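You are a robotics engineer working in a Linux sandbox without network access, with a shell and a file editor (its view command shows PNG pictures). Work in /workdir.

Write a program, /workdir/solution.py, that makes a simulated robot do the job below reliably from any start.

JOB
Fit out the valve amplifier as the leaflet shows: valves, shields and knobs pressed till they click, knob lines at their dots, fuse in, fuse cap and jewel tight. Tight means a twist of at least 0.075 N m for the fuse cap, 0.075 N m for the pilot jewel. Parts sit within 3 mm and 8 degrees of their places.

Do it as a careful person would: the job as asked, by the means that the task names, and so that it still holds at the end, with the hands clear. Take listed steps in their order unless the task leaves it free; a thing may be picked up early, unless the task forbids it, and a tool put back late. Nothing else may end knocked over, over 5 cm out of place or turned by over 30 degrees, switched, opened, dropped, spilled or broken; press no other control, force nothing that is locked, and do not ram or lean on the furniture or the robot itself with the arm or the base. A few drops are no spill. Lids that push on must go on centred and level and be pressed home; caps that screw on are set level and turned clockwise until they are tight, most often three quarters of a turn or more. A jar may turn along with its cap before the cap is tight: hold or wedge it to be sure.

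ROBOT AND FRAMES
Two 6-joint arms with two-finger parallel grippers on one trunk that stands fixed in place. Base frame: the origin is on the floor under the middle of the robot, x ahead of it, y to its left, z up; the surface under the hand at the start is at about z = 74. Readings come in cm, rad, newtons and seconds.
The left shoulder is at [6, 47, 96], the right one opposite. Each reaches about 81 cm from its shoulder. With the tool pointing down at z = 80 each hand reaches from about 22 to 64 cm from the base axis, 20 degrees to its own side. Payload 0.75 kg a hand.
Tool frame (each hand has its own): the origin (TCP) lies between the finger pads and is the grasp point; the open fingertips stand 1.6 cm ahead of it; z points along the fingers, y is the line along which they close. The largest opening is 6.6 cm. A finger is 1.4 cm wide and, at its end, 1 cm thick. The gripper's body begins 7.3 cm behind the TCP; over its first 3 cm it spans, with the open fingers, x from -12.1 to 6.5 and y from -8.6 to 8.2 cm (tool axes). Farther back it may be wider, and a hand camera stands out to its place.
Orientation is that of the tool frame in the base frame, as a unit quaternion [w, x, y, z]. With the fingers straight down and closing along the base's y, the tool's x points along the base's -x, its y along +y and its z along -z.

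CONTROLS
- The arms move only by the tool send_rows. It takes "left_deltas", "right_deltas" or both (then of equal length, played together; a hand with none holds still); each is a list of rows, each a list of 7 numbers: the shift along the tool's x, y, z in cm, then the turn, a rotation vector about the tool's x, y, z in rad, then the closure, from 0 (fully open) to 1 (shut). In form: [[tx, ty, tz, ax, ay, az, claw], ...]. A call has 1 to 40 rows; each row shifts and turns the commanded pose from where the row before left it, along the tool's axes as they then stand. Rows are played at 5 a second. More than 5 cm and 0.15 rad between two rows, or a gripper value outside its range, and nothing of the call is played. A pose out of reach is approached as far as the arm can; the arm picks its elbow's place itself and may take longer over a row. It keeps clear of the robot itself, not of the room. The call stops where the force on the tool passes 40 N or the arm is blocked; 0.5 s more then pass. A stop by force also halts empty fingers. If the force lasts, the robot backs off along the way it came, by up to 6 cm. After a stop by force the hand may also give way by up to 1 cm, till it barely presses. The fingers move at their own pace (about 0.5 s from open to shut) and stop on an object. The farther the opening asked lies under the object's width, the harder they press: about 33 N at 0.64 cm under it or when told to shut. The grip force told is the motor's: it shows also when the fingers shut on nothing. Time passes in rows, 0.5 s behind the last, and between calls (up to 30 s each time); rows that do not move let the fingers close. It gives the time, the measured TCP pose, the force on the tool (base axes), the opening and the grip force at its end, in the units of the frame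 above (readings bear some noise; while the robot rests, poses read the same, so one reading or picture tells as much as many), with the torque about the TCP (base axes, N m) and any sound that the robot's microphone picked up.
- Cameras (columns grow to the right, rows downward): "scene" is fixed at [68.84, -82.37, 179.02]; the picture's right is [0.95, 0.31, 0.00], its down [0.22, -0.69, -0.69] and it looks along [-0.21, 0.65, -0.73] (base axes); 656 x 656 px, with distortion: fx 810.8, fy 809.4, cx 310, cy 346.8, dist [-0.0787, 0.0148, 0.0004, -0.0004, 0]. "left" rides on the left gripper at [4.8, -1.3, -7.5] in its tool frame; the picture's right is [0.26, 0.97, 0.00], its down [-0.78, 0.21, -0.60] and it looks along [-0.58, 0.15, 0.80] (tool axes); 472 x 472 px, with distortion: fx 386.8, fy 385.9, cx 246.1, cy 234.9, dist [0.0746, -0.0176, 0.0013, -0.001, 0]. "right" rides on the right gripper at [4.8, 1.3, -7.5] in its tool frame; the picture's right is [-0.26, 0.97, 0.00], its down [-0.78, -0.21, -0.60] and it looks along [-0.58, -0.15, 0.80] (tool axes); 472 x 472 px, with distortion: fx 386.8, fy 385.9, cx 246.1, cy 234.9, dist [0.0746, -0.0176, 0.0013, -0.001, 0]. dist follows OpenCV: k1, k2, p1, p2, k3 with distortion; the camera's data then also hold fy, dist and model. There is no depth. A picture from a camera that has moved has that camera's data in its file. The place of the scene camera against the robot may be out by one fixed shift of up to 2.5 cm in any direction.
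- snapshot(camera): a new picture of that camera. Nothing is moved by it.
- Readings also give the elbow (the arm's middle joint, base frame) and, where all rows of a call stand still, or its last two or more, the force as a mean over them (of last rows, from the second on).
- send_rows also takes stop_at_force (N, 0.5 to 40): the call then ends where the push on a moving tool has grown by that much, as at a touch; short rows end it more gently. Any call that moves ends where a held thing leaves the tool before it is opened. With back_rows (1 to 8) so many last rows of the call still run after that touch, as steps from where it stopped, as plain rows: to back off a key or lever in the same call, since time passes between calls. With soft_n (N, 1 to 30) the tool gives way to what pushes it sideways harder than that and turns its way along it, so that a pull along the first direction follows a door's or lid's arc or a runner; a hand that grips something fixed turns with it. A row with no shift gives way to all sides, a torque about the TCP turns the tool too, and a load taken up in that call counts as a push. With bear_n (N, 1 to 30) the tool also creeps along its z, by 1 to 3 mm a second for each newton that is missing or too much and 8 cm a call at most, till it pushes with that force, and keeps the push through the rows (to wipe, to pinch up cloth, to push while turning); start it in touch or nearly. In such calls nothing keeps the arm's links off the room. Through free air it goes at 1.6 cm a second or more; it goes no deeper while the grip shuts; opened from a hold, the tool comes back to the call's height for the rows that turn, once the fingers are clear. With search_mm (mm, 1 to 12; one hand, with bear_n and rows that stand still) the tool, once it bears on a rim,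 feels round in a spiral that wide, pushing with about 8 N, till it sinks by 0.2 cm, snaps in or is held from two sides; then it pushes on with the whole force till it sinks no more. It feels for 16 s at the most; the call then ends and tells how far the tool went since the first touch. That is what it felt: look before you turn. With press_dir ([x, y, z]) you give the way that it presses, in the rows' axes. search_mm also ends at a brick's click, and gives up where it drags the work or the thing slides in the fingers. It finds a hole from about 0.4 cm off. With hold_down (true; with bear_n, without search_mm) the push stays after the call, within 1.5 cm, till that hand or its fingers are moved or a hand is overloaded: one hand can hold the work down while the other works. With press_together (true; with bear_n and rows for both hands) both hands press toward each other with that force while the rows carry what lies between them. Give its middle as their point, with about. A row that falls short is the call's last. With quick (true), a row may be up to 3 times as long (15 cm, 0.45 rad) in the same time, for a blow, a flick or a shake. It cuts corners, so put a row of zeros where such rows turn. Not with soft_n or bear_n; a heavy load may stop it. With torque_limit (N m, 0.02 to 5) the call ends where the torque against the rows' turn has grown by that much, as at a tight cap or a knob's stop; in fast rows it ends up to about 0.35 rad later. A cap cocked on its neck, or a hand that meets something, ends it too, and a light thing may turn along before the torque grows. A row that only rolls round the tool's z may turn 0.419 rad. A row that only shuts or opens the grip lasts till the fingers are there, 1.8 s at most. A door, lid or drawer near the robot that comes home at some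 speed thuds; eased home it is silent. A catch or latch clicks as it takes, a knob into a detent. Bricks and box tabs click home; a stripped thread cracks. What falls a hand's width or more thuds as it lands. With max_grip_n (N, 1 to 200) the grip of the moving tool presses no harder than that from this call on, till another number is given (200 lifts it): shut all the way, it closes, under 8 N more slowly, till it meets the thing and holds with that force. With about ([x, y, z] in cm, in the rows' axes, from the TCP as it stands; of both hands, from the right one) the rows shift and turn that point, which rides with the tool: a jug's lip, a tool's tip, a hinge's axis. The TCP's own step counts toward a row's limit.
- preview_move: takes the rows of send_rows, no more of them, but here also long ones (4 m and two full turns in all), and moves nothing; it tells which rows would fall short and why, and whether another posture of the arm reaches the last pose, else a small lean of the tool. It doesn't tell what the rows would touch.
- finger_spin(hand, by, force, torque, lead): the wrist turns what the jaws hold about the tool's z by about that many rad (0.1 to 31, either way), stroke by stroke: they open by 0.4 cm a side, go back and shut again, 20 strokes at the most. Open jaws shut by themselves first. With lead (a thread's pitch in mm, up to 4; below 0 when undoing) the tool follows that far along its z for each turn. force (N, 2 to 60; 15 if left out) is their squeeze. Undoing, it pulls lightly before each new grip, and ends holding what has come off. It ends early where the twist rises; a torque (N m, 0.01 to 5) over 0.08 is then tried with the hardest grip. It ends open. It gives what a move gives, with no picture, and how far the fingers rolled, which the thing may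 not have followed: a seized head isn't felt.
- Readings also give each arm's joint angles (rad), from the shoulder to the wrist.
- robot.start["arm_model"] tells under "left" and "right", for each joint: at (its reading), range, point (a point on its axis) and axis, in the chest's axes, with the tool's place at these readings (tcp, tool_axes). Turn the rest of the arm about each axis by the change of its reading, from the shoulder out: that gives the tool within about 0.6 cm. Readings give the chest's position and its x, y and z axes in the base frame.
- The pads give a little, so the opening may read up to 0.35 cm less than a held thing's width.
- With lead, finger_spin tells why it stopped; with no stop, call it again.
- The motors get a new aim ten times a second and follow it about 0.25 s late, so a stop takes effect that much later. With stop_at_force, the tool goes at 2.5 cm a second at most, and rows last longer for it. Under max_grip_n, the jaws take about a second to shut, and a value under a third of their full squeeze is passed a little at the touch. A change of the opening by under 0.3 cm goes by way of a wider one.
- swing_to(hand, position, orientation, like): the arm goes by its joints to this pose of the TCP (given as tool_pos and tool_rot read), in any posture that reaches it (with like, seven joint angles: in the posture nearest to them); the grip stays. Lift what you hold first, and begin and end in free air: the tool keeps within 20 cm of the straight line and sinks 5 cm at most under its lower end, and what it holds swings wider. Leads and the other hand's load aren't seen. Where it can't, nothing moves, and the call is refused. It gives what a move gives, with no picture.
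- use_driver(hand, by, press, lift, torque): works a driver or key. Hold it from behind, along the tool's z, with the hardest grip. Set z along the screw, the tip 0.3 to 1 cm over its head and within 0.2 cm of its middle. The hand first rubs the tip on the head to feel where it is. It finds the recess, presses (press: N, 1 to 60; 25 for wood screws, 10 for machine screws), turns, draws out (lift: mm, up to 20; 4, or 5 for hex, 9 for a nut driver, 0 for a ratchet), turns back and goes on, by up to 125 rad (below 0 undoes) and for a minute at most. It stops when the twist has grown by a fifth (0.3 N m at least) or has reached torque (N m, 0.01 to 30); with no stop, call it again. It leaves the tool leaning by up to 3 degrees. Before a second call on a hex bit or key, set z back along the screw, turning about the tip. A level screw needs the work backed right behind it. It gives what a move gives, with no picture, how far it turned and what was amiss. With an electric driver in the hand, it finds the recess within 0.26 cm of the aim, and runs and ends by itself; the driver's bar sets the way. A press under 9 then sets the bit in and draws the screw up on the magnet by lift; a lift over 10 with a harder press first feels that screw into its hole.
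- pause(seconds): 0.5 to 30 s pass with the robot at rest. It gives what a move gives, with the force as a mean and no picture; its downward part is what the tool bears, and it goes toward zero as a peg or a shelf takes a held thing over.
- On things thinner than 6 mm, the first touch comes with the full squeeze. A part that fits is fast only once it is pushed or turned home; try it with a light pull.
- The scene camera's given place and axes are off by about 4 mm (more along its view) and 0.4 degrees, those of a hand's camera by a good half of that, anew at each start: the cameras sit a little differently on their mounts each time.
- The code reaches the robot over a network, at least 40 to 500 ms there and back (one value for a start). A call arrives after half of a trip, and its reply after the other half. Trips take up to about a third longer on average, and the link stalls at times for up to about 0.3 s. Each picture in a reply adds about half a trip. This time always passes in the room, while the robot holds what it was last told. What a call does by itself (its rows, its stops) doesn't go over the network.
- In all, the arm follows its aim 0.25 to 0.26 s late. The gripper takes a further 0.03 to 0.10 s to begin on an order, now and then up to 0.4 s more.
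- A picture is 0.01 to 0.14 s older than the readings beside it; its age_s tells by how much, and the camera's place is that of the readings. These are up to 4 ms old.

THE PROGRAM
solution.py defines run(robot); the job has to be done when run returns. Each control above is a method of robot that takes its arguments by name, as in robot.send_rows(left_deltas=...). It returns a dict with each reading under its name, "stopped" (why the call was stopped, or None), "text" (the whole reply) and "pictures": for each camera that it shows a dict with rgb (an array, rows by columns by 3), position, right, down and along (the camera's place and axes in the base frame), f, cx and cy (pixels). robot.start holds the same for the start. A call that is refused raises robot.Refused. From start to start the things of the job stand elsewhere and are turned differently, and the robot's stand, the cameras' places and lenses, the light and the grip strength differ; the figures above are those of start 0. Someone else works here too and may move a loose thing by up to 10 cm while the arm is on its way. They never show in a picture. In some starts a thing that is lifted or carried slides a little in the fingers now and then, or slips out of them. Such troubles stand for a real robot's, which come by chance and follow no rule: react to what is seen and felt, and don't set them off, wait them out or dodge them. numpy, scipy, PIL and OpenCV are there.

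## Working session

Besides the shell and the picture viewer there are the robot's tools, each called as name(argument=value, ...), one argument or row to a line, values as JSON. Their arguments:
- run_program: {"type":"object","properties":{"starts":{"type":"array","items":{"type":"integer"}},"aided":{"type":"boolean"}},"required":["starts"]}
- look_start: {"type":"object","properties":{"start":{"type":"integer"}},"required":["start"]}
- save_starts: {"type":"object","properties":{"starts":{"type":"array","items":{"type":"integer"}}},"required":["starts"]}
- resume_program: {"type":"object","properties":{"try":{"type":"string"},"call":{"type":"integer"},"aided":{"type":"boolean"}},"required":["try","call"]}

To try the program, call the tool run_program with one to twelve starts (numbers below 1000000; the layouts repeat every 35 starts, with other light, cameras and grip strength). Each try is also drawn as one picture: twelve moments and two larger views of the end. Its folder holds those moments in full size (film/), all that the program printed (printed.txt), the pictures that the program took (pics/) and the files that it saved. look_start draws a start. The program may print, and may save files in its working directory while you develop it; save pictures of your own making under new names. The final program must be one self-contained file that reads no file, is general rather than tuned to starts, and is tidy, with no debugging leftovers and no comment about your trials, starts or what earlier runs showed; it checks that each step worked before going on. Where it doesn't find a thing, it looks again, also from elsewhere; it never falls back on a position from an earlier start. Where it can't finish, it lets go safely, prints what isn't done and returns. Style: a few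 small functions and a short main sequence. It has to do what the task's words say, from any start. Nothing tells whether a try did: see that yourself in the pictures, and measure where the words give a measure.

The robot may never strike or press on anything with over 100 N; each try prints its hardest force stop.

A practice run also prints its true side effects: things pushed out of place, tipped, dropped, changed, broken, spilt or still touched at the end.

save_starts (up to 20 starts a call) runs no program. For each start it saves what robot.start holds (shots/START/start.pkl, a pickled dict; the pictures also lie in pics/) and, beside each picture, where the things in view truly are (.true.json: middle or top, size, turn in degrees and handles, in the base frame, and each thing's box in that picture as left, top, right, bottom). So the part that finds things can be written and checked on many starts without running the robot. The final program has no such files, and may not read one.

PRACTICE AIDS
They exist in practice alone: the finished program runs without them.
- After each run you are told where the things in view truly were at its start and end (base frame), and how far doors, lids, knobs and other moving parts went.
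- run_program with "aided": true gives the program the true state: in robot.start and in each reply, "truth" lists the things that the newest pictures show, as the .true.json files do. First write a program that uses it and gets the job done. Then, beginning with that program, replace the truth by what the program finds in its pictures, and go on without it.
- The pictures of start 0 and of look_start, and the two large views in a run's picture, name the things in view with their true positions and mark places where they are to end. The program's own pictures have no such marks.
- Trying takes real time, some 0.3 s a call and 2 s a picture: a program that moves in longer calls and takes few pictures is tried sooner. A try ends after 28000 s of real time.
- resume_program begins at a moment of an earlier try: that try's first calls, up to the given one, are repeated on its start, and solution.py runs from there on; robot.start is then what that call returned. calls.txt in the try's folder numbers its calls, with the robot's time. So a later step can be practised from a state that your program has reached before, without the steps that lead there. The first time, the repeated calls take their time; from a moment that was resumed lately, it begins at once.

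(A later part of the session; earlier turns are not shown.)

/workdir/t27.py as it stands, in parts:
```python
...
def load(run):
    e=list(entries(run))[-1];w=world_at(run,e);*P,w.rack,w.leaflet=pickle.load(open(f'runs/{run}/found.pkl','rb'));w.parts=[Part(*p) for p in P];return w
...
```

```bash
cd /workdir && cat src/i_plan.py src/j_hand.py
```

```text
# ---------------------------------------------------------------- choosing grasps

GRIP_HEIGHTS = {'rectifier': (2.2, 4.2, 5.2, 6.3, 7.6), 'power': (2.2, 4.2, 5.2, 6.2), 'preamp': (3.0, 3.9),
                'shield': (3.4, 4.4, 5.3), 'fuse': (2.65,), 'cap': (1.25,), 'jewel': (0.9,), 'knob': (1.15,)}
SLANTS, ANGLES = np.arange(-180, 180, 7.5) * DEG, np.arange(0, 360, 15) * DEG
YAWS, SKEWS = turn('z', ANGLES), np.array([0, -20, 20, -40, 40]) * DEG
STROKE, BACK, LIFT = 60 * DEG, 4.5, 2.0
ROLL = 2.5  # a hand that turns a part keeps its last joint within this, well short of its stop
SQUAT = ('knob',)  # these fall onto their feet when let go leaning


def open_width(part, seated=False):
    return part.shape.thickness + (1.5 if part.kind in TURNED else 0.5 if seated and part.kind in BIG else 1.0)


def all_holds(kind):
    """A part's pose in the tool frame, for each way to hold it across its axis."""
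    height, slant = grid(GRIP_HEIGHTS[kind], SLANTS).T
    return PAD @ turn('y', slant - np.pi) @ shift(z=-height)


def approaches(world, part, pose, holds):
    """Tool poses for each hold at each yaw about the part's axis, and how unwelcome they are.

    A fallen part may be met a little too high, to spare the fingertips, or askew: the fingers swing it into line."""
    tools = pose @ YAWS @ inv(holds)[:, None]
    if pose[2, 2] > 0.5:
        return tools, np.zeros(tools.shape[:2])
    tips = hand_points(open_width(part))[0][:36]
    skews = SKEWS if pose is part.pose and part.lying and part.kind in BIG else [0.0]
    lowest = (tools[..., 2, :3] @ tips.T + tools[..., 2, 3:]).min(-1)
    rise = np.clip(support(world, pose[None, :3, 3]) + 0.2 - lowest, 0, 0.35 - 0.25 * pose[2, 2] + 0.2 * (part.kind == 'fuse'))
    pads = shift(*np.moveaxis((tools @ PAD)[..., :3, 3], -1, 0))
    return (np.hstack([shift(z=rise) @ pads @ turn('z', skew) @ inv(pads) @ tools for skew in skews]),
            np.hstack([3 * rise + 6 * abs(skew) for skew in skews]))


def likeness(tools, other):
    """How nearly tool poses put the fingers as another does, from 0 to 1."""
    turned = 2 - abs(tools[..., :3, 1] @ other[:3, 1]) - tools[..., :3, 2] @ other[:3, 2]
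    return np.exp(-8 * turned - (norm((tools - other)[..., :3, 3], axis=-1) / 8) ** 2)


def grasp_costs(world, arm, part, pose, holds, exact=True, seated=False):
    """The cost of each approach to a part at a pose; exact minds all obstacles rather than the table alone."""
    (tools, cost), opening = approaches(world, part, pose, holds), open_width(part, seated)
    tilt = np.arccos(np.clip(-tools[..., 2, 2], -1, 1))
    delicate = seated * (1.0 + (part.kind == 'shield'))
    cost += np.where(tilt < 85 * DEG, (1 + delicate) * tilt ** 2, np.inf)
    cost += sum(2.5 * likeness(tools, failure) for failure in world.failures)
    for height in (0.0, LIFT + seated * (5.0 if part.kind == 'shield' else 0.5)):
        cost[cost < np.inf] += strain(arm.joints(shift(z=height) @ tools[cost < np.inf])) / 2
    (points, need), able = hand_points(opening), cost < np.inf
    tools = tools[able]
    room = (tools[:, 2, :3] @ points.T + tools[:, 2, 3:] - TABLE - need).min(-1)
    room[room < 0] = -9

    def room_on(way, room):
        for height, back in way:
            poses, room = shift(z=height) @ tools[room > -0.3] @ shift(z=-back), room.copy()
            room[room > -0.3] = np.minimum(room[room > -0.3], world.slack(poses, opening, part))
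        return room

    if exact:
        room = room_on([(0, 0), (0, 2), (0, BACK), (LIFT, 0)], room)
        upward = room_on([(4.5, 0), (8, 0), (4, BACK)], room)
        room = np.maximum(upward, room_on([(LIFT, 2), (LIFT, 5), (0, 9)], np.where(upward < 0.3, room - 0.1, -9)))
    cost[able] += np.where(room > -0.3, 5 * np.maximum(0.6 - room, 0) ** 2 + 25 * np.maximum(-room, 0), np.inf)
    if seated and part.kind in SCREWED:
        q = arm.joints(tools)
        cost[able] += np.where(abs(q[:, 5]) < ROLL, 10 * np.maximum(0.55 - q[:, 4], 0), np.inf)
        cost = maximum_filter1d(cost, 5, mode='wrap')
    height = (inv(holds) @ PAD)[:, None, 2, 3]
    end_on = abs(holds[:, None, :3, 2] @ unit(arm.rig.eye(arm.hand)[:3, 3])) > 0.95  # the camera can't tell its lean
    return cost + 0.08 * delicate ** 2 * height + 1.5 * (part.kind in BIG) * (height < 3) + 2 * (part.kind == 'shield') * end_on


def relay_poses(world, part):
    """Free places, some way apart, where a part could be stood or laid between two grasps."""
    spots, poses = bench(world, 1.0), []
    solids = world.furniture() + [other.solid for other in world.parts if other is not part]
    away = norm(spots - shoulder('right'), axis=1)
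    spots, away = spots[away < 80], away[away < 80]
    for tilt, yaw in [(0, 0)] + [(90, yaw) for yaw in np.arange(0, 360, 30) * DEG]:
        rest = resting(part.kind, tilt, yaw)
        axis = spots[:, None] + place(rest, np.linspace([0, 0, 0], [0, 0, part.shape.height], 4)) * [1, 1, 0]
        rim = (axis[:, :, None] + 2.0 * YAWS[::4, :3, 0]).reshape(len(spots), -1, 3)
        room = np.minimum(clearance(solids, axis + UP, 6.0).min(1) - part.shape.radius,
                          table_margin(world, axis).min(1) - 1)
        room[(support(world, rim) != spots[:, 2:]).any(1) | (hole_distance(world, axis).min(1) < 2.4)] = -9
        for _ in range(12 if tilt == 0 else 5):
            best = np.where(room > 1.0, room - 0.1 * np.maximum(away - 62, 0), -9).argmax()
            if room[best] > 1.0:
                poses.append(shift(*spots[best]) @ rest)
            room[norm(spots - spots[best], axis=1) < 5] = -9
    return poses


def cheapest_route(world, part, stops):
    """Cost and first leg (arm, hold, next stop) of the best chain of grasps from the first stop to the second."""
    holds, arms, known = all_holds(part.kind), list(world.arms.values()), set()
    takes = np.array([[grasp_costs(world, arm, part, pose, holds, False, i == 1).min(-1) for arm in arms]
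                      for i, pose in enumerate(stops)])
    may_lean = np.array([part.kind in SQUAT and i > 1 and pose[2, 2] > 0.5 for i, pose in enumerate(stops)])
    while True:
        puts = np.where(may_lean[:, None, None], np.minimum(takes, minimum_filter1d(takes, 9, mode='wrap') + 1), takes)
        legs = (takes[:, None] + puts).reshape(len(stops), len(stops), -1)
        total, after = dijkstra(legs.min(-1).T + 2.5, indices=1, return_predecessors=True)
        if total[0] == np.inf:
            return np.inf, None, None, None
        route = [0]
        while route[-1] != 1:
            route.append(after[route[-1]])
        ways = [divmod(legs[a, b].argmin(), len(holds)) for a, b in zip(route, route[1:])]
        unsure = {(stop, hand) for i, (hand, _) in enumerate(ways) for stop in route[i:i + 2]} - known
        if not unsure:
            LOG('route',round(total[0],1),'>'.join('%s%d/%.1f%s'%(arms[h].hand[0],round(-180+7.5*(w%48)),GRIP_HEIGHTS[part.kind][w//48],'L'*int(abs(stops[b][2,2])<.5)) for (h,w),b in zip(ways,route[1:])))  #DBG
            return total[0], arms[ways[0][0]], holds[ways[0][1]], None if route[1] == 1 else stops[route[1]]
        for stop, hand in unsure:
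            takes[stop, hand] = grasp_costs(world, arms[hand], part, stops[stop], holds, True, stop == 1).min(-1)
        known |= unsure


def plan(world, part, seat):
    """The cost of getting a part to a seat, and the arm, the hold and the goal (None: the seat) of its next move."""
    route = cheapest_route(world, part, [part.pose, world.seat(seat)])
    if route[0] > 7:
        route = cheapest_route(world, part, [part.pose, world.seat(seat)] + relay_poses(world, part))
    return route


def best_grasp(world, arm, part, pose, hold, seated=False, liking=0.0):
    """The tool's pose, in the frame of a part at a pose, that suits the hand best."""
    cost = grasp_costs(world, arm, part, pose, hold[None], True, seated)[0] + liking
    if cost.min() == np.inf:
        raise Trouble(f'the hand finds no room at the {part.kind}')
    return inv(pose) @ approaches(world, part, pose, hold[None])[0][0, cost.argmin()]


def off_line(angle):
    """The cost of putting a knob on so far turned from its dot."""
    return 2.0 * (abs(wrap(angle)) > 0.1) + 0.5 * abs(wrap(angle))


def knob_hold(world, arm, part, seat):
    """The hold, and the liking for each yaw of it, that bring a standing knob to its seat with the line at the dot."""
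    holds = all_holds(part.kind)
    liking = grasp_costs(world, arm, part, world.seat(seat), holds, True, True)[:, None]
    liking = (liking + off_line(ANGLES - ANGLES[:, None])).min(-1)
    best = (grasp_costs(world, arm, part, part.pose, holds) + liking).min(1).argmin()
    return holds[best], liking[best]


def pick_costs(world, part):
    return np.array([grasp_costs(world, arm, part, part.pose, all_holds(part.kind)) for arm in world.arms.values()])


def blocker(world, part):
    """The loose part that keeps the hands from a good grasp of another, if there is one."""
    bare, others = copy(world), [other for other in world.parts if other is not part and not other.seat]
    bare.parts = [other for other in world.parts if other not in others]
    costs = pick_costs(bare, part)
    if not pick_costs(world, part).min() > costs.min() + 4:
        return None
    _, hold, yaw = np.unravel_index(costs.argmin(), costs.shape)
    tool = approaches(world, part, part.pose, all_holds(part.kind))[0][hold, yaw]
    points = place(shift(z=np.arange(4) * 2) @ tool, hand_points(open_width(part))[0])
    return min(others, key=lambda other: clearance([other.solid], points).min())


def plan_aside(world, part, keep_clear):
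    """The arm, the hold and the place for moving a part well away from a point, if that can be done."""
    stops = [pose for pose in relay_poses(world, part) if norm(pose[:3, 3] - keep_clear) > 20]
    holds, options = all_holds(part.kind), []
    for arm, takes in zip(world.arms.values(), pick_costs(world, part).min(-1)):
        for stop in [pose for pose in stops if (pose[2, 2] < 0.5) == part.lying][:8]:
            costs = takes + grasp_costs(world, arm, part, stop, holds).min(-1)
            options.append((costs.min(), -len(options), arm, holds[costs.argmin()], stop))
    return min(options)[2:] if options and min(options)[0] < 12 else None


# ---------------------------------------------------------------- picking up and setting down

def lose(world, part, where):
    world.parts.remove(part)
    world.lost_at = where


def doubt(world, part):
    """Drop a loose part that isn't as it was thought to be; the big valves are then all told apart anew."""
    world.ghosts.append(part)
    for other in world.loose('power') * (part.kind == 'rectifier'):
        world.parts.remove(other)
    lose(world, part, part.middle)
    raise Trouble(f'the {part.kind} is not where it was thought to be')


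def right_kind(world, part, views):
    """False for a supposed rectifier that looks much more like a power valve."""
    if part.kind != 'rectifier':
        return True
    fits = as_either_valve(world, part, views)
    LOG('kind %.2f' % (fits['rectifier'][0] - fits['power'][0]))  #DBG
    return fits['rectifier'][0] > fits['power'][0] - (0.16 if len(views) > 2 else 0.05)


def locate(world, arm, part):
    """Look closely at a loose part from several sides and bring its pose up to date; tells how far it was off."""
    before, views = part.pose, []
    for enough, tilt in ((0.27, 27 * DEG), (0.2, 45 * DEG)):
        for _ in range(2):
            view = look_at(world, part.middle, 19, views, [arm.hand], tilt=tilt) or look_at(world, part.middle, 19, views)
            views += filter(None, [view])
        part.pose = before if len(views) > 2 else part.pose
        if views:
            follow_rack(world, views, part.middle)
            score, off = recapture(world, part, views, 2.0), apart(part.shape, part.pose, before)
            LOG('locate %.2f %.1f' % (score, off), miss(world, part))  #DBG
            if score > enough - 0.04 * (off < 0.4 and not world.failures) and right_kind(world, part, views):
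                return off
    part.pose = before
    doubt(world, part)


def sight(world, arm, part, tool):
    """Hover before a grasp and trim the part's pose by the hand's own picture; False if that doesn't show it there."""
    travel(world, arm, tool @ shift(z=-BACK), open_width(part))
    views, solids = [arm.look().moved(arm.pose @ arm.rig.eye(arm.hand))], world.solids(part)
    spread = [0.15, 0.15, 0.1, 0, 0, 0.05 * part.lying / part.shape.height ** 0.5]
    pose, score = fit(part.shape, part.pose, views, shift(*part.middle), spread, solids)
    shifts = grid(*[np.arange(-25, 26) * 0.1] * 2, [0])
    scores = scan(part.shape, [pose], shifts, views, solids)[0]
    lead = scores.max() - scores[norm(shifts, axis=1) < 0.35].max()
    LOG('sight %.2f lead %.2f' % (score, lead), ((pose - part.pose)[:3, 3] * 10).round(), miss(world, part, pose))  #DBG
    if score > 0.15 and lead < 0.08:
        part.pose = pose
    return part.pose is pose


def gripped(tool, pose):
    """The pose, in the tool frame, that a part takes as the fingers shut on it."""
    hold = inv(tool) @ pose
    foot, axis = hold[:3, 3], hold[:3, 2]
    touch = foot + axis * (axis @ (PAD[:3, 3] - foot))
    swing = step(np.r_[0, 0, 0, np.cross(axis, unit(axis * [1, 0, 1]))])
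    return shift(*touch * [1, 0, 1]) @ swing @ shift(*-touch) @ hold


def close_in(arm, tool):
    """Bring the open fingers about a part."""
    if arm.reach(tool) > 0.4:
        arm.line(tool @ shift(z=-BACK))
        raise Trouble('the hand did not get to its place')


def pick(world, arm, part, hold, liking=0.0):
    grasp = best_grasp(world, arm, part, part.pose, hold, liking=liking)
    if not sight(world, arm, part, part.pose @ grasp):
        if locate(world, arm, part) > 0.6:
            raise Trouble(f'the {part.kind} has moved')
        grasp = best_grasp(world, arm, part, part.pose, hold, liking=liking)
        sight(world, arm, part, part.pose @ grasp)
    close_in(arm, part.pose @ grasp)
    start = arm.pose
    arm.grip(max_grip_n=200)
    LOG('grip', arm.opening, 'skew %d'%(np.arcsin((inv(start)@part.pose)[1,2])/DEG), (gap(part.pose @ grasp, start)[:3] * 10).round(), (gap(start, arm.pose)[:3] * 10).round())  #DBG
    arm.part, arm.hold, arm.views = part, gripped(arm.pose, part.pose), []
    if not arm.holding:
        let_go(arm)
        raise Trouble(f'the fingers missed the {part.kind}')
    part.pose = None
    if not arm.line(shift(z=LIFT) @ arm.pose, 0.6):
        raise Trouble(f'the {part.kind} did not come up')
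    arm.look()


def let_go(arm):
    """Open the fingers and draw them back from their part."""
    arm.grip(open_width(arm.part, arm.part.seat))
    arm.part = None
    arm.line(arm.pose @ shift(z=-BACK))


def slip(poses, hold):
    """How unlikely it is that a part has slipped and swung in the fingers from one hold to others."""
    x, y, z = np.moveaxis((inv(poses) @ PAD - inv(hold) @ PAD)[..., :3, 3], -1, 0)
    swing = norm((poses - hold)[..., :3, 2], axis=-1)
    return 0.018 * np.log1p((x * x + y * y) / 0.2 ** 2 + (z / 0.35) ** 2 + (swing / 0.08) ** 2)


def measure_hold(arm):
    """Correct the hold by the last pictures, in which the part stays while all else moves; tells by how much."""
    if not arm.holding:
        raise Trouble(f'the {arm.part.kind} slipped out of the fingers')
    shape, before = arm.part.shape, arm.hold
    views = [view.moved(arm.rig.eye(arm.hand)) for view in arm.views + arm.views[-1:]]

    def shown(pose):
        """A pose that hides the part's fainter edges matches well too easily, so each counts by the edges it shows."""
        counts = [len(shape.edges(T, views[0].pose[:3, 3])[0]) for T in (pose, before)]
        return min(counts[0] / counts[1], 1.0)

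    swung = PAD @ turn('y', np.arange(-1.0, 1.01, min(0.1, 0.3 / shape.height))) @ inv(PAD) @ before
    shifts = grid(np.arange(-16, 17) * 0.1, [0], np.arange(-16, 17) * 0.1)
    poses = shift(*shifts.T) @ swung[:, None]
    x, y, z = np.moveaxis((inv(poses) @ PAD)[..., :3, 3], -1, 0)
    scores = scan(shape, swung, shifts, views) * [[shown(pose)] for pose in swung] - slip(poses, before)
    scores[(np.hypot(x, y) > 1.2) | (z < -0.5) | (z > shape.height + 0.7)] = -9
    found = [fit(shape, pose, views, PAD, [0.12, 0.1, 0.12, 0, 0.025, 0]) for pose in (before, *best_few(shape, poses, scores, 3))]
    merits = [(score - 0.1) * shown(pose) - 1.5 * slip(pose, before) for pose, score in found]
    merits[0] += 0.04
    arm.hold = found[np.argmax(merits)][0]
    LOG('hold %.2f/%.2f' % (found[np.argmax(merits)][1], found[0][1]), (gap(PAD, arm.hold@inv(before)@PAD) * [10, 10, 10, 57, 57, 57])[[0,2,4]].round(), miss(W.world, arm.part, arm.views[-1].pose @ inv(views[0].pose) @ arm.hold, True), 'L%d'%arm.views[-1].labels)  #DBG
    if arm.part.kind == 'knob':
        line, clear = max((knob_line(view, arm.hold) for view in views), key=lambda found: found[1])
        LOG('line %d %.2f' % (line / DEG, clear))  #DBG
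        arm.hold = arm.hold @ turn('z', line * (clear > 0.2))
    return max(apart(shape, arm.hold, before), 3 * norm(gap(before, arm.hold)[3:]))


def hover(world, arm, choose, height):
    """Carry the part above the pose that choose finds for its hold; gives the tool pose that takes it there."""
    for _ in range(4):
        pose = choose()
        top = way_out(world, arm, shift(z=height) @ pose @ inv(arm.hold), arm.opening)[-1]
        travel(world, arm, top)
        arm.look()
        if measure_hold(arm) < 0.6:
            go(world, arm, shift(z=height) @ pose @ inv(arm.hold))
            view = arm.look()
            if measure_hold(arm) < 0.6:
                return arm.pose @ arm.rig.eye(arm.hand) @ inv(view.pose) @ pose @ inv(arm.hold)
    raise Trouble(f'the {arm.part.kind} does not stay still in the fingers')


def lower(arm, tool, rim, gentle, firm):
    """Feel the way down to a pose, pushing gently at a rim that high above it and firmly once past that.

    Gives how far the foot of the held part ends from its place."""
    for _ in range(3):
        way = arm.miss(shift(z=rim) @ tool)
        if way[2] < -0.12:
            arm.nudge(np.maximum(way, -0.25))
    start, miss, force = arm.pose, -arm.miss(tool), 0.0
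    lead, top = arm.lag(arm.q, np.arange(6) == 1), miss[2]
    for _ in range(30):
        height = miss[2]
        q = arm.joints(shift(z=height - top - 0.25) @ start)
        moved = arm.send([q + lead + arm.push(np.maximum(force - 3 * Arm.SUPPLE, 0))])
        miss = -arm.miss(tool)
        LOG('  f', force, (miss * 10).round(1), 'F', np.round(arm.reply[arm.hand + '_contact_force']), arm.heard)  #DBG
        force += 3.0 * (height - miss[2] < 0.1)
        if not moved or arm.clicked or force > np.interp(rim - miss[2], [0.05, 0.3], [gentle, firm]) or (
                norm(miss[:2]) > 0.7 or miss[2] < -0.5):
            break
    arm.send([arm.q + lead])
    return miss


def set_down(world, arm, poses):
    """Put the held part down at the best of these poses, leaning if the hand has no room otherwise."""
    part, leans, chosen = arm.part, np.arange(-30, 31, 7.5) * DEG, []

    def choose():
        holds = PAD @ turn('y', leans) @ inv(PAD) @ arm.hold
        costs = np.array([grasp_costs(world, arm, part, pose, holds) for pose in poses])
        costs += (3 if part.kind in SQUAT else 40) * abs(leans)[:, None]
        if costs.min() == np.inf:
            raise Trouble(f'the hand finds no room to put down the {part.kind}')
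        spot, lean, yaw = np.unravel_index(costs.argmin(), costs.shape)
        chosen.append(poses[spot] @ YAWS[yaw])
        leaning = chosen[-1] @ inv(holds[lean]) @ arm.hold
        level, lowest = (place(T @ inv(arm.hold), load_points(arm))[:, 2].min() for T in (chosen[-1], leaning))
        LOG('down', place(inv(world.rack), chosen[-1][None, :3, 3])[0].round(), 'lean %d' % (leans[lean] / DEG))  #DBG
        return shift(z=level - lowest) @ leaning

    tool = hover(world, arm, choose, LIFT)
    arm.reach(shift(z=0.5) @ tool, 0.2)
    arm.heard = ''
    lower(arm, tool, 0.0, 3, 3)
    part.pose = shift(*(arm.pose @ arm.hold - chosen[-1])[:2, 3]) @ chosen[-1]
    let_go(arm)


def empty_hands(world):
    """Set down what a hand still holds, and note what has fallen out of one."""
    for arm in world.arms.values():
        arm.send([], 2)
        if arm.holding and not arm.part.seat:
            set_down(world, arm, relay_poses(world, arm.part))
        elif arm.part is not None:
            if not arm.part.seat:
                lose(world, arm.part, arm.pose[:3, 3])
            let_go(arm)
```

```bash
cd /workdir && cat src/k_seat.py src/m_main.py; cat x_dev.py e15.py
```

```text
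# ---------------------------------------------------------------- fitting the parts

PUSHES = {'rectifier': (9, 21), 'power': (9, 21), 'preamp': (12, 21), 'shield': (3, 15), 'knob': (6, 15)}  # N
COVERED = {'shield': 5.6, 'cap': 2.15}  # how high above its seat a part passes the top of the one that it covers
SPOTS = grid(*[np.arange(-14, 15) * 0.035] * 2, [0])  # where a seat may be, about where it is thought to be
THREAD, TIGHT = 17, 0.17  # full strokes that a thread is long; a torque, in N m, that is beyond the joints' friction


def entry_pose(world, arm, seat):
    """How the held part goes on: a knob with its line toward its dot, a screw ready for its first stroke."""
    grasp = best_grasp(world, arm, arm.part, world.seat(seat), arm.hold, True, off_line(ANGLES) * (seat.kind == 'knob'))
    return world.seat(seat) @ grasp @ arm.hold @ turn('z', STROKE / 2 * (seat.kind in SCREWED))


def stroke(arm, axis, tool, start, end, force=0.0):
    """Turn a tool pose about an upright axis from one angle to another; False if the hand was stopped."""
    angles = np.linspace(start, end, 2 + int(abs(end - start) / 0.1))[1:]
    return arm.follow(arm.joints(axis @ turn('z', angles) @ inv(axis) @ tool) + arm.push(force), 1.5, not force)


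def thread_caught(arm, axis):
    """Give a cap its first stroke and try it with a light pull."""
    start = arm.pose
    stroke(arm, axis, start, 0.0, -STROKE, 3.0)
    aim, height = arm.aim, arm.pose[2, 3]
    arm.send([arm.joints(shift(z=0.4) @ arm.pose) + arm.lag(arm.q, -1.0 * (np.arange(6) == 1)) - arm.push(3.0)], 2)
    caught = arm.pose[2, 3] - height < 0.42 and arm.holding
    LOG('pull %.2f' % (arm.pose[2, 3] - height))  #DBG
    if caught:
        return arm.send([aim]) or True
    stroke(arm, axis, shift(z=0.4) @ start, -STROKE, 0.0)
    return False


def gone_in(world, arm, seat, depth):
    """Whether the held part, which has sunk so far under the rim, is in its seat."""
    if seat.kind in SCREWED:
        return depth > 0.2 and thread_caught(arm, world.seat(seat))
    return depth > 1.2 if seat.kind == 'fuse' else arm.clicked


def first_odds(arm, spread):
    """How likely the seat is at each spot; a hold is least sure along the camera's line of sight."""
    ray = unit((arm.pose @ (arm.hold - arm.rig.eye(arm.hand)))[:3, 3])
    return np.exp(-((SPOTS ** 2).sum(1) - 0.6 * (SPOTS @ ray) ** 2) / spread ** 2)


def peck(world, arm, seat, tool, odds):
    """Set the part on its seat's rim, each time at the likeliest spot left, till it goes in or meets something else."""
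    rim, clicks = seat.rim - seat.foot, arm.clicks
    scale = 1.8 if seat.kind in BIG else 1.0  # a wide chamfer allows wide steps
    drift, height, landings = np.zeros(3), rim, []
    for k in range(18):
        spot = scale * SPOTS[(np.exp(-(norm(SPOTS - SPOTS[:, None], axis=-1) / 0.09) ** 2) @ odds).argmax()] - drift
        aim, top = shift(*spot) @ tool, max(rim, height) if k else COVERED.get(seat.kind, rim)
        if k:
            arm.line(shift(z=top + 0.5 - height) @ arm.pose, 0.6)
        arm.reach(shift(z=top + 0.3) @ aim, 0.06, 0.6)
        if top > rim + 2:
            arm.reach(shift(z=rim + 0.3) @ aim, 0.06, 0.6)
        x, y, height = lower(arm, aim, rim, *PUSHES.get(seat.kind, (3, 3)))
        LOG('peck', k, '%.0f,%.0f,%.0f' % (10 * (spot[0] + x), 10 * (spot[1] + y), 10 * height), arm.heard)  #DBG
        if gone_in(world, arm, seat, max([rim] + [h for h in landings if h < rim + 0.6]) - height):
            return True
        if not arm.holding or arm.clicks < clicks or np.hypot(x, y) > 0.6 or not (
                -0.45 < height - rim < (1.6 if seat.kind == 'cap' else 0.6)):
            break
        odds *= 1 - 0.85 * np.exp(-(norm(SPOTS - (spot + [x, y, 0]) / scale, axis=1) / 0.08) ** 2)
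        drift, landings = 0.7 * drift + 0.3 * np.clip([x, y, 0], -0.2, 0.2), landings + [height]
    return False


def insert(world, arm, seat):
    """Bring the held part over its seat and push it in, with a new look at its hold whenever it won't go."""
    part, clicks, arm.heard = arm.part, arm.clicks, ''
    clear = COVERED.get(seat.kind, seat.rim - seat.foot)
    for spread in (0.18, 0.26, 0.34):
        tool = hover(world, arm, lambda: entry_pose(world, arm, seat), clear + 1.3)
        if peck(world, arm, seat, tool, first_odds(arm, spread)):
            part.pose, part.seat, world.failures = world.seat(seat), seat, []
            return let_go(arm)
        arm.line(shift(z=clear + 1.0 + arm.miss(tool)[2]) @ arm.pose, 0.6)
        if seat.kind in SCREWED and not (arm.holding and -arm.miss(tool)[2] > clear + 0.25):
            part.pose, part.seat = world.seat(seat), seat
            raise Trouble(f'the {part.kind} stayed behind, perhaps on its thread')
        if arm.clicks < clicks:
            break
        arm.views = []
    raise Trouble(f'the {part.kind} did not go in')


def take_hold(world, part):
    """Bring the open hand that suits best about a seated part; gives that arm, the part's pose and the tool's."""
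    holds = all_holds(part.kind)
    holds = holds[holds[:, 2, 2] < -0.35]
    costs = np.array([grasp_costs(world, arm, part, part.pose, holds, True, True) for arm in world.arms.values()])
    rolls = np.array([arm.joints(part.pose @ YAWS @ inv(holds)[:, None])[..., 5] for arm in world.arms.values()])
    costs = costs + maximum_filter1d(costs + 50 * (abs(rolls) > ROLL), 3, mode='wrap').clip(max=50)
    if costs.min() == np.inf:
        raise Trouble(f'the hand finds no room at the seated {part.kind}')
    hand, hold, yaw = np.unravel_index(costs.argmin(), costs.shape)
    arm, tool = list(world.arms.values())[hand], part.pose @ YAWS[yaw] @ inv(holds[hold])
    travel(world, arm, tool @ shift(z=-BACK), open_width(part, True))
    view = arm.look()
    drift = arm.pose @ arm.rig.eye(arm.hand) @ inv(view.pose)
    LOG('take', arm.hand, '%d y%d' % (np.arccos(-tool[2, 2]) / DEG, yaw * 15), view.labels, (arm.miss(drift @ arm.pose) * 10).round())  #DBG
    close_in(arm, drift @ tool)
    arm.part, arm.hold, arm.heard = part, holds[hold], 'snap'
    return arm, drift @ part.pose, drift @ tool


def seize(arm, squeeze=200):
    """Shut the fingers on a seated part."""
    arm.grip(max_grip_n=squeeze)
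    if not arm.holding:
        raise Trouble(f'the fingers missed the {arm.part.kind}')


def twist(arm, axis, tool, angle, squeeze=200):
    """Grip a seated part and turn it by one stroke; gives the torque that it held against that."""
    arm.refresh()
    now = inv(axis) @ arm.pose @ inv(tool) @ axis
    stroke(arm, axis, tool, np.arctan2(now[1, 0], now[0, 0]), -angle / 2)
    off = arm.settle(axis @ turn('z', -angle / 2) @ inv(axis) @ tool)
    seize(arm, squeeze)
    before=arm.pose  #DBG
    if not (stroke(arm, axis, tool, -angle / 2, angle / 2, 3.0) and arm.holding):
        raise Trouble(f'the fingers came off the {arm.part.kind}')
    torque = arm.reply[arm.hand + '_wrist_torque'][2]
    p1,o1,m1=arm.pose,arm.opening,arm.miss(axis @ turn('z', angle / 2) @ inv(axis) @ tool)  #DBG
    if arm.part.kind == 'knob' and not arm.clicked:
        press_again(arm, axis @ turn('z', angle / 2) @ inv(axis) @ tool)
    arm.grip(open_width(arm.part))
    W.tw.append('%d:%d%s/%.0f/%.0f' % (norm(gap(before, p1)[3:]) / DEG, 100*(torque - arm.reply[arm.hand + '_wrist_torque'][2]), '' if o1>1.5 else 'X', off*10, -m1[2]*10))  #DBG
    return torque - arm.reply[arm.hand + '_wrist_torque'][2]


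def press_again(arm, tool):
    """Seat a knob that has popped off its catch."""
    for lift in (0.0, 0.3, 0.5):
        arm.reach(shift(z=lift) @ tool)
        lower(arm, tool, 1.0, 15, 15)
        LOG('again', lift, arm.heard)  #DBG
        if arm.clicked:
            return
    arm.line(shift(z=LIFT) @ tool, 0.6)
    arm.part.seat = arm.part.pose = None
    raise Trouble('the knob came off')


def is_tight(torques):
    """Whether a cap has had the strokes that its thread takes and more, and now holds against the fingers."""
    return len(torques) >= THREAD + 5 and np.mean(torques[-5:]) > min(np.median(torques[:THREAD - 2]) + 0.06, TIGHT)


def tighten(world, part):
    """Screw a cap down in long strokes, then in short ones till it is tight."""
    arm, axis, tool = take_hold(world, part)
    for _ in range(max(THREAD - len(part.torques), 0) + 16):
        part.torques.append(twist(arm, axis, tool, -STROKE if len(part.torques) < THREAD else -STROKE / 2))
        if is_tight(part.torques):
            LOG('twists', *W.tw); W.tw = []  #DBG
            return let_go(arm)
    raise Trouble(f'the {part.kind} does not come tight')


def check_seated(world, part):
    """Make sure that a part which gives no click is in its seat; else it counts as lost."""
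    views = []
    for count in range(4):
        views += filter(None, [look_at(world, part.middle + UP, 17, views)])
        if count % 2 and views:
            score = max(fit(part.shape, shift(z=z) @ part.pose, views[-2:], part.pose, [0.06, 0.06, 0.08, 0, 0, 0],
                            world.solids(part))[1] for z in (0.0, -0.25 if part.kind == 'fuse' else 0.25))
            if part.kind == 'jewel':
                score += 0.3 * colours(part, views[-2:], world.solids(part), 1.7, 0.7)[2]
            LOG('seen %.2f' % score, [v.labels for v in views])  #DBG
            if score > {'fuse': 0.27, 'cap': 0.21, 'jewel': 0.31}[part.kind]:
                return
    lose(world, part, part.middle)
    raise Trouble(f'the {part.kind} is not in its seat')


def line_error(world, part):
    """How far the line of a seated knob points past its dot; a knob that isn't there counts as lost."""
    views = []
    for _ in range(3):
        views += filter(None, [look_at(world, part.middle, 18, views)])
        for view in views[-1:]:
            part.pose = world.seat(part.seat)
            pose, score = fit(part.shape, part.pose, [view], part.pose, [0.1, 0.1, 0.05, 0, 0, 0])
            line, clear = knob_line(view, pose)
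            LOG('dot %.0f %.2f %.2f' % (line / DEG, clear, score), view.labels, true_yaw(part))  #DBG
            if clear > 0.25:
                return line
    lose(world, part, part.middle)
    raise Trouble('the knob is not on its shaft')


def point_at_dot(world, part):
    """Turn a knob till its line is at its dot, making up for what the light grip slips."""
    line, gain = line_error(world, part), 1.0
    for _ in range(6):
        if abs(line) < 5 * DEG:
            return
        arm, axis, tool = take_hold(world, part)
        count = 1 + int(abs(line * gain) / (35 * DEG))
        for _ in range(count):
            twist(arm, axis, tool, -line * gain / count, 12)
        LOG('twists', *W.tw, arm.heard); W.tw = []  #DBG
        let_go(arm)
        before, line = line, line_error(world, part)
        gain = np.clip(gain / max(1 - line / before, 0.5), 0.8, 2.2)
    if abs(line) > 6.5 * DEG:
        raise Trouble('the knob does not point at its dot')


def unlatched(world):
    """How many of the parts that should click have been heard to pop out and not to snap in again."""
    return (sum(part.seat is not None and part.kind in PUSHES for part in world.parts)
            - sum(arm.clicks for arm in world.arms.values()))


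def press_home(world, point):
    """Press the seated parts nearest to a point, one by one, till the one that had popped out snaps in."""
    tops = {(part.seat.x, part.seat.y): part for seat in SEATS for part in [world.seated(seat)] if part and part.kind in PUSHES}
    for part in sorted(tops.values(), key=lambda part: norm((part.middle - point)[:2]))[:3]:
        if unlatched(world) > 0:
            arm, _, tool = take_hold(world, part)
            arm.heard, part.done = '', part.kind != 'knob'
            seize(arm)
            lower(arm, tool, 9.0, *PUSHES[part.kind])
            LOG('home', part.kind, arm.heard)  #DBG
            let_go(arm)


# ---------------------------------------------------------------- the job

def explore(world):
    """Calibrate both hands on the chassis, then find the rack, the leaflet and the loose parts."""
    views = find_chassis(world)[-1:] + calibrate(world, 'right', 5) + calibrate(world, 'left', 4)
    for x, y in ((-26, 14), (-30, 0), (-20, 20), (-26, -8)):
        views += filter(None, [look_at(world, (world.rig.chassis() @ shift(x, y, -4))[:3, 3], 30)])
    find_furniture(world, views)
    spots = bench(world, 0.33)
    find_parts(world, survey(world, spots, 29, views), spots)
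    LOG('found',dict(missing(world)),[(p.kind[:3],round(float(p.score),2)) for p in world.parts[-4:]]);save_state(world,'s')  #DBG


def check_chassis(world):
    """Find the chassis anew, since work on it may have shifted it."""
    rig, before = world.rig, world.rig.chassis()
    rig.spread[24:, 24:] += np.diag([0.6, 0.6, 0.04]) ** 2
    view = look_at(world, (before @ shift(-2, -4))[:3, 3], 25, (), ['right'], True)
    if not (view and view.labels):
        find_chassis(world)
    LOG('chassis', (gap(before, rig.chassis()) * [10, 10, 10, 57, 57, 57])[[0, 1, 5]].round(1))  #DBG
    for part in world.parts:
        if part.seat:
            part.pose = world.seat(part.seat)


def search(world):
    """Look for missing parts, first about the place where one was last seen and then everywhere."""
    spots, views = bench(world, 0.33, True), []
    if world.lost_at is not None:
        near = spots[norm((spots - world.lost_at)[:, :2], axis=1) < 13]
        views = survey(world, near, 24)
        if views:
            find_parts(world, views, near, 0.28)
    if missing(world):
        find_parts(world, survey(world, spots, 22, views), spots)
    world.lost_at = None
    if missing(world):
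        world.ghosts = []
    LOG('searched', dict(missing(world)), [(p.kind, round(p.score, 2), miss(world, p)) for p in world.parts[-2:]])  #DBG


def choose_part(world, seat):
    """The loose part that is easiest to get into a seat, with whatever stood in its way moved aside."""
    if not world.loose(seat.kind):
        raise Trouble(f'no loose {seat.kind} was found')
    part = min(world.loose(seat.kind), key=lambda part: pick_costs(world, part).min())
    for _ in range(3):
        other = blocker(world, part)
        move = other and plan_aside(world, other, part.middle)
        LOG('aside', other.kind, bool(move)) if other else 0  #DBG
        if not move:
            break
        if locate(world, move[0], other) < 1.0:
            pick(world, move[0], other, move[1])
            set_down(world, move[0], [move[2]])
    return part


def fetch(world, seat):
    """Get a part of the right kind into a seat, by way of other places and the other hand if need be."""
    part = choose_part(world, seat)
    part.tries += 1
    if part.tries > 3:
        doubt(world, part)
    for _ in range(7):
        cost, arm, hold, stop = plan(world, part, seat)
        if locate(world, arm or world.arms['right'], part) > 0.8:
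            continue
        if cost == np.inf:
            break
        upright_knob = stop is None and part.kind == 'knob' and part.pose[2, 2] > 0.5
        pick(world, arm, part, *knob_hold(world, arm, part, seat) if upright_knob else [hold])
        if stop is None:
            return insert(world, arm, seat)
        set_down(world, arm, [stop])
    raise Trouble(f'no way was found to take the {part.kind} to its seat')


def open_seats(world):
    return [seat for seat in SEATS if not (world.seated(seat) and world.seated(seat).done)]


def work_on(world, seat):
    """Fill a seat, see to it that no part has popped out by that, and turn the part if it needs turning."""
    if not world.seated(seat):
        if missing(world) and (world.lost_at is not None or not world.loose(seat.kind)):
            search(world)
        press_home(world, world.seat(seat)[:3, 3])
        fetch(world, seat)
    part = world.seated(seat)
    if seat.kind == 'fuse' or (seat.kind in SCREWED and world.failures):
        check_seated(world, part)
    if seat.kind in SCREWED:
        tighten(world, part)
        check_chassis(world)
    if seat.kind == 'knob':
        point_at_dot(world, part)
    part.done = True
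    press_home(world, part.middle)
    LOG('unlatched', unlatched(world)) if unlatched(world) else 0  #DBG
    world.arms['right'].clicks += unlatched(world)


def fit_out(world, mishaps):
    """Fill the open seats in the leaflet's order, starting afresh on one after a mishap."""
    for seat in SEATS:
        while seat in open_seats(world) and mishaps[seat] < (8 if world.seated(seat) else 14):
            try:
                if world.leaflet is None:
                    explore(world)
                elif world.failures:
                    empty_hands(world)
                    check_chassis(world)
                LOG('=====', SEATS.index(seat), seat.kind) if not world.failures else 0  #DBG
                work_on(world, seat)
                world.failures = []
                save_state(world, 's%d' % SEATS.index(seat))  #DBG
            except Trouble as trouble:
                LOG('twists', *W.tw) if W.tw else 0; W.tw = []; LOG('TROUBLE', trouble)  #DBG
                if W.n > 2300: raise  #DBG
                mishaps[seat] += 1
                world.failures += [arm.pose for arm in world.arms.values()]
                print(f'{trouble}; trying again')
        if not world.seated(seat):
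            raise Trouble(f'the {seat.kind} could not be fitted')


def withdraw(world):
    """Put down whatever is still held and take both hands clear."""
    with suppress(Trouble):
        empty_hands(world)
    for arm in world.arms.values():
        with suppress(Trouble):
            go(world, arm, home_pose(arm.hand))


def run(robot):
    world, mishaps = World(robot), Counter()
    W.world = world  #DBG
    try:
        fit_out(world, mishaps)
        for part in world.parts:  # work on one knob may have turned its neighbour
            part.done &= part.kind != 'knob'
        fit_out(world, mishaps)
    except (Trouble, robot.Refused) as trouble:
        print(f'giving up: {trouble}')
    with suppress(robot.Refused):
        withdraw(world)
    for seat in open_seats(world):
        print(f'not done: the {seat.kind} at x {seat.x:.1f}, y {seat.y:.1f} on the chassis')


import pickle,time,os,sys
np.set_printoptions(linewidth=220,suppress=True,precision=2)
_f=None
def LOG(*a):
    global _f
    _f=_f or open('log.txt','w');print('[%d %.0fs]'%(W.n,time.process_time()),*a,file=_f,flush=True)
class W:
    tw=[];n=0;T={};pics=0;last=None;world=None
    def __init__(s,r): s.r=r;s.start=r.start;s.Refused=r.Refused;s.note(r.start);pickle.dump(r.start,open('start.pkl','wb'))
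    def note(s,r):
        if r.get('truth'): W.last=r['truth']
        for t in r.get('truth',[]): W.T[(t['name'],tuple(t['centre']))]=t
    def __getattr__(s,k):
        f=getattr(s.r,k)
        def g(**kw):
            r=f(**kw);W.n+=1;s.note(r)
            if r.get('stopped') and 'torque grew' not in r['stopped']: LOG('STOP',r['stopped'][:200])
            for l in r.get('text','').split('\n'):
                if 'out of reach' in l: LOG('SHORT',sys._getframe(2).f_code.co_name,sys._getframe(3).f_code.co_name,l[l.find('(row'):][:110])
            if r.get('heard'): LOG('HEARD',r['heard'])
            return r
        return g
def note_picture(a,picture,view,tag=''):
    w=W.world
    with open('pics%d.pk'%(W.pics//80),'ab') as f: pickle.dump(dict(tag=tag,h=a.hand,pic={**picture,'rgb':cv2.imencode('.png',picture['rgb'])[1]},pose=view.pose,q=view.q,x=a.rig.x.copy(),eye=view.eye,opening=a.opening,truth=W.last,n=W.n,labels=view.labels,
        held=a.part and (a.part.kind,a.hold),parts=[(p.kind,p.pose,p.seat and tuple(p.seat)) for p in w.parts],rack=w.rack,table=w.table,leaflet=w.leaflet),f)
    LOG('pic',W.pics,a.hand,view.pose[:3,3].round(0),a.q.round(1),view.labels,getattr(view,'shot',np.zeros(0)).round(1));W.pics+=1
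def truth(name,near=None):
    c=[t for t in W.T.values() if name in t['name']]
    return min(c,key=lambda t:norm(np.array(t['centre'][:2])-near[:2])) if near is not None else c
def now(name,near):
    c=[t for t in W.last or [] if name in t['name']]
    return min(c,key=lambda t:norm(np.array(t['centre'])-near)) if c else None
def dump(): pickle.dump(list(W.T.values()),open('truth.pkl','wb'))
NAME={'rectifier':'rectifier','power':'power valve','preamp':'preamp','shield':'shield','fuse':'glass fuse','cap':'fuse cap','jewel':'jewel','knob':'knob'}
def to_true(world):
    ch=truth('chassis')
    return shift(*ch[0]['centre'])@turn('z',ch[0]['yaw']*DEG)@inv(world.rig.chassis()) if ch else np.eye(4)
def miss(world,part,pose=None,local=False):
    pose=to_true(world)@(part.pose if pose is None else pose);m=(pose@shift(z=part.shape.height/2))[:3,3];t=now(NAME[part.kind],m)
    if not t or norm(m-t['centre'])>2: return None
    e=(m-t['centre'])*10
    return 'e%.0f,%.0f,%.0f'%tuple(pose[:3,:3].T@e if local else e)+' t%.0f/%s'%(np.arccos(pose[2,2].clip(-1,1))/DEG,t.get('tilt'))
def save_state(world,name):
    pickle.dump(dict(x=world.rig.x,spread=world.rig.spread,mount=world.rig.mount,rack=world.rack,table=world.table,leaflet=world.leaflet,parts=[(p.kind,p.pose,p.seat and tuple(p.seat)) for p in world.parts],T=W.T,
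        arms={h:(a.sag,a.aim,a.claw) for h,a in world.arms.items()}),open(name+'x'*os.path.exists(name+'.ck')+'.ck','wb'));LOG('CHECKPOINT',name)
def load_state(world,f):
    d=pickle.load(open(f,'rb'));r=world.rig;r.x,r.spread,r.mount,world.rack,world.leaflet=d['x'],d['spread'],d['mount'],d['rack'],d['leaflet'];W.T.update(d['T']);world.table=d.get('table',world.rack)
    for k,p,s,*t in d['parts']: world.parts.append(Part(k,p));world.parts[-1].seat=Seat(*s) if s else None;world.parts[-1].score=0;world.parts[-1].done=bool(s)
    for h,a in world.arms.items(): 
        sag,_,a.claw=d['arms'][h]
        if sag.ndim==1: a.sag=sag
def trace():
    import traceback;LOG('EXC'," ".join(l for l in traceback.format_exc().split("\n")[-9:] if "^^" not in l and "~~" not in l)[-420:])
def resumed(robot,run,name):
    robot=W(robot);here=robot.start;robot.start=pickle.load(open(f'/workdir/runs/{run}/start.pkl','rb'));pickle.dump(robot.start,open('start.pkl','wb'));tc=Arm.take_charge;Arm.take_charge=lambda s:0;W.world=world=World(robot);Arm.take_charge=tc
    for a in world.arms.values(): a.note(here);a.heard='';a.take_charge()
    load_state(world,f'/workdir/runs/{run}/{name}.ck');world.arms['right'].clicks+=unlatched(world);return world
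def true_yaw(part):
    t,ch=now('knob',part.middle),now('chassis',part.middle)
    return 'true %d'%((t['yaw']-ch['yaw']+180)%360-180) if t and ch and norm(t['centre']-part.middle)<2 else ''
SV=[]
_send=Arm.send
def send(self,aims,rest=1,**o):
    import sys
    q0,a0=self.q,self.aim;r=_send(self,aims,rest,**o);f=sys._getframe(1)
    SV.append(dict(n=W.n,h=self.hand,q0=q0,a0=a0,aims=np.array(aims),q=self.q,ok=r,rest=rest,by=[f.f_code.co_name,f.f_back.f_code.co_name,f.f_back.f_back.f_code.co_name],part=self.part and self.part.kind,F=self.reply[self.hand+'_contact_force'],T=self.reply[self.hand+'_wrist_torque'],goal=f.f_locals.get('q'),t=self.reply['time'],J=self.reply.get(self.hand+'_joint angles'),P=self.reply[self.hand+'_tool_pos'],R=self.reply[self.hand+'_tool_rot']))
    return r
Arm.send=send
def dump(): pickle.dump(list(W.T.values()),open('truth.pkl','wb'));pickle.dump(SV,open('sv.pkl','wb'))
_run=run
def run(robot):
    robot=W(robot)
    try: _run(robot);LOG('END',len(open_seats(W.world)))
    except Exception: trace()
    finally: dump()
```

```bash
cd /workdir && export OMP_NUM_THREADS=1 && cat t104.py && ls runs | tail -30 && python t104.py runs/051_* 2>&1 | cut -c1-260 | head -60; cat st.py
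```

```text
import pickle,sys,numpy as np
np.set_printoptions(linewidth=200,suppress=True,precision=2)
for run in sys.argv[1:]:
    S=pickle.load(open(f'runs/{run}/sv.pkl','rb'));out=[]
    for a,b,c in zip(S,S[1:],S[2:]):
        if b['by'][:2]==['follow','stroke'] and a['by'][:2]==['grip','seize'] and b['part'] in('cap','jewel'):
            out.append((b['part'],a['T'][2],b['T'][2],c['T'][2],(b['aims'][-1]-b['q'])*1000))
    for k in('cap','jewel'):
        o=[x for x in out if x[0]==k];print(run,k)
        for j,n in((1,'shut'),(2,'end '),(3,'open')): print(' ',n,' '.join('%3d'%(100*x[j]) for x in o))
        for j in (3,4,5): print('  lag%d'%j,' '.join('%3d'%(x[4][j]) for x in o))
048_start14
048_start28
048_start5
049_start5
050_start35
050_start37
050_start38
050_start41
050_start43
050_start44
050_start45
050_start47
050_start48
050_start50
050_start52
050_start53
051_start39
051_start54
051_start56
051_start57
051_start58
051_start60
051_start61
051_start62
051_start65
051_start66
051_start67
051_start69
052_start54
mock_1
Traceback (most recent call last):
  File "/workdir/t104.py", line 4, in <module>
    S=pickle.load(open(f'runs/{run}/sv.pkl','rb'));out=[]
                  ~~~~^^^^^^^^^^^^^^^^^^^^^^^^^^^
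FileNotFoundError: [Errno 2] No such file or directory: 'runs/runs/051_start39/sv.pkl'
import sys,re,glob,collections
K=collections.defaultdict(list);TR=collections.Counter()
for d in sorted(glob.glob('/workdir/runs/%s_*'%sys.argv[1])):
    kind=None;n=0;tr=[]
    for l in open(d+'/log.txt'):
        m=re.match(r'\[(\d+) (\d+)s\] (.*)',l)
        if not m: continue
        t=m.group(3);calls=m.group(1)
        if t.startswith('====='):
            if n: K[kind].append(n)
            kind=t.split()[2];n=0
        if t.startswith('peck'): n+=1
        if t.startswith(('TROUBLE','EXC','STOP','unlatched','home')): tr.append(kind[:4]+':'+t.replace('TROUBLE ','').replace('is no longer where it was','GONE').replace('the ','')[:42] if kind else t[:60])
    if n: K[kind].append(n)
    print(d[14:],calls,t[:8],'; '.join('%s%s'%(k,' x%d'%c if c>1 else '') for k,c in collections.Counter(re.sub(r'stopped in row \d+ \((.)\w+ hand\): ',r'\1 ',x) for x in tr).items())[:600])
for k,v in K.items(): print(k,sorted(v))
```

```bash
cd /workdir && export OMP_NUM_THREADS=1 && cat > t105.py <<'E'
import pickle,sys,numpy as np
for run in sys.argv[1:]:
    S=pickle.load(open(f'runs/{run}/sv.pkl','rb'));out=[]
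    for a,b,c in zip(S,S[1:],S[2:]):
        if b['by'][:2]==['follow','stroke'] and a['by'][:2]==['grip','seize'] and b['part'] in('cap','jewel'):
            out.append((b['part'],b['T'][2]-c['T'][2]))
    for k in('cap','jewel'):
        o=[x[1] for x in out if x[0]==k];print(run[4:].ljust(8),k[:3],' '.join('%2d'%(100*x)+('|' if i==16 else '') for i,x in enumerate(o)))
E
python t105.py $(cd runs; ls -d 050_* 051_*)
```

```text
start35  cap  0  4 -1  0  9  3 39  6  7 11 15 13  0 15 13  2 30| 37 30
start35  jew  5  5  0  4  8  7  0  8  8  7  5  9  1  5  9  2 28| 26 21
start37  cap -1 -6 13  1  6 13  0 -1 -1 -2  0  4  8  0  1 -3 19| 28 20
start37  jew  0 10  9  2  3 -3 11  8 -6  0  2 14  3  2  1 -9 17| 13 15 12 33 26
start38  cap 27  7  6 26  9 14 13 25 17  4 12  7  2 13  6  8 48| 22  6
start38  jew  3  0  5  0  3  5  6 -3  0  5  0  0 10  5 -5 -7  9|  9  9 18  0  0  6 10  9 16  6 17 15 12  3
start41  cap 11 26 50 56 10 14  3 46 55 38 19  1  4 40  9 48 24| 41 47
start41  jew  2  7 -1 10  8  2  9  2  1  8  2  1 -2  2  7 -8 11| 12 23 20
start43  cap  8 18  8 15  0  1 12  7  3  4 -1 19  2  8  4 -1 42| 24 25
start43  jew  3  5 -3 -4 -3  0  8  1  3  1  2  6  0 -3 -5 -1  0| 19 18
start44  cap 19 16 -1 24 18 17 16 19 13 17 -10 17 20 13 22 16 49| 27 12
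start44  jew 12 14 11  5  6  9  7 12 17 12  7 17 11  8  9 13  7| 22 22
start45  cap 21  6  0 11 -4 15 23 10 -3  4  8 -1 -7 20 -13 -8 36| 26 22
start45  jew  2  0 -5  6  5  0  0 -5  0  3 -3  0 -3  1 -3  1 17| 17 20 13 20
start47  cap -1  4  4  5  0 -4  1 -1 -3  4  3  1 -3  3  0 -4  3|  8  4  6  0  4  5  1  1 13  8  4  1  4  0  5  3 39 30 40 20 28 27
start47  jew  7  6  8  0  1  0  9  3  0 -1  1 -1  4  4 11  0 25| 21 24
start48  cap 11 17 16 14 15 19 24 17 21 16 14 16 15 16 20 19 24| 21 24
start48  jew  8  1  9 10 11 12  9  4 15  0 11 12 16  5  4 11 32| 10 19
start50  cap -8 -7  1  2  0  2 -5  2 -4 -7 -10 -9 -3 -2  3 -3 21|  5 -2  5  4 10  6 10  3  0  9 10  3 11 -3
start50  jew  8  1  0  2  2  8  3  6  0  3  1  0  3  1 -2  6 10|  7 10  5 16  6 14 20  0  3  6 10  6 15 13
start52  cap  1 11 -4 -1  6  4 15 12  6  2 -3 -11 11 13  0 31 24|  4 16 15 22 25
start52  jew  4  0  7  9  4 10  0  3  3  1  0  0  0  0  7  0  6| 23 32
start53  cap 
start53  jew 
start39  cap  3  0 -1  1  1  0  2  3  3  3  3  3 13  0  9  3 18| 23 23 28 30 26
start39  jew  6 12  0 -2 -1  3  0  4  2  5  0 15  3  3  0  3 10| 26 25 35 21 19
start54  cap 10  0  0 -1  0 29  5 -6  9 26  4  0  2  9 24  8  7| 23  2  3  4 -1 17 12 17 11
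start54  jew  8 -8  6  3  3  1  6  8  3 -3  7  4 -3 -1  0 -2 12| -3  8  7  5 13 12 10
start56  cap  1  8  7  1 -7  8  8 23 18 -3  1  6  6 37  4  3 34| 28 30 39 24 21
start56  jew  7  0  1  3 -1  3  7  3  8  6  2  2  7  6  8  7 27| 18 28 27 23 26
start57  cap 11 14 16 16 17 16 20 18 15  0 14 16 13 12 17  0 46| 20 27 28 19 15
start57  jew  0  3  9  6 13  3  1  3  4  8  9  7  8  9  8  4 13| 29 32 35 23 33
start58  cap 12 11 13 16 12  2 10  9 -5 16  7 10  0  8  8 11 53| 22 29 32 34 14
start58  jew  6  7  4  1  0 -2  1 -2  6 -2  6  6 -2  0  4  9 31| 25 29 24 22 27
start60  cap  0  8  1  0  5 10  6  0 17  0  7  1  1  4 14  0 24| 32 33 29 31 26
start60  jew  4  4  1 -4  0  3  3 -1 -3  3  0  0  0  3  6  0 24| 11 18 16 18 24
start61  cap 12 15 19 14 20 26 27 21 19  5 20 18 18 37 16 24 33| 53 23 27 41 30
start61  jew 
start62  cap 13 24 -5 23 -5 19 16 19 -1 17 14  8 13 17 14  6 39| 22 20 26 17 27
start62  jew  9  0  2  5 -1 12  6 -4  2  4  8  2  0  6 -1  4 22| 13  8 16 26 14
start65  cap 18 22 14 12 17 12 22 14 12 16 20 17 19  6 16 15 51| 45 22 21 36 36
start65  jew  7  8  3  0  2  8  5  6  6  8  9  4  7  7  3  9 12| 28 19 39 31 22
start66  cap 27 40 16 31 16 10 36 29 24 17 37 36 21  4 16 18 37| 33 41 43 39 26
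start66  jew  5  5  1  5  1 10  1 -3  8  2  6 12  2  1  6 10 17| 13 13 18 15 15
start67  cap 19 24 27 35  0 19 21 20 24 23 23 -6 23 22 23 10 47| 28 37 34 43 48
start67  jew  7 -2  1  0  2  8 -3 -4  1 -1  3 -2  1  2  2  9 19| 15 25 21 22 31
start69  cap 41 10  8 12 13 12 11  6 23 36 -1 13 10  4 35 19 18| 18 28 25 17 41
start69  jew  5 10  4  3  0  3  0  6  3 -1 15 17 -1 11  7  9 20| 17 19 19 22 19
```

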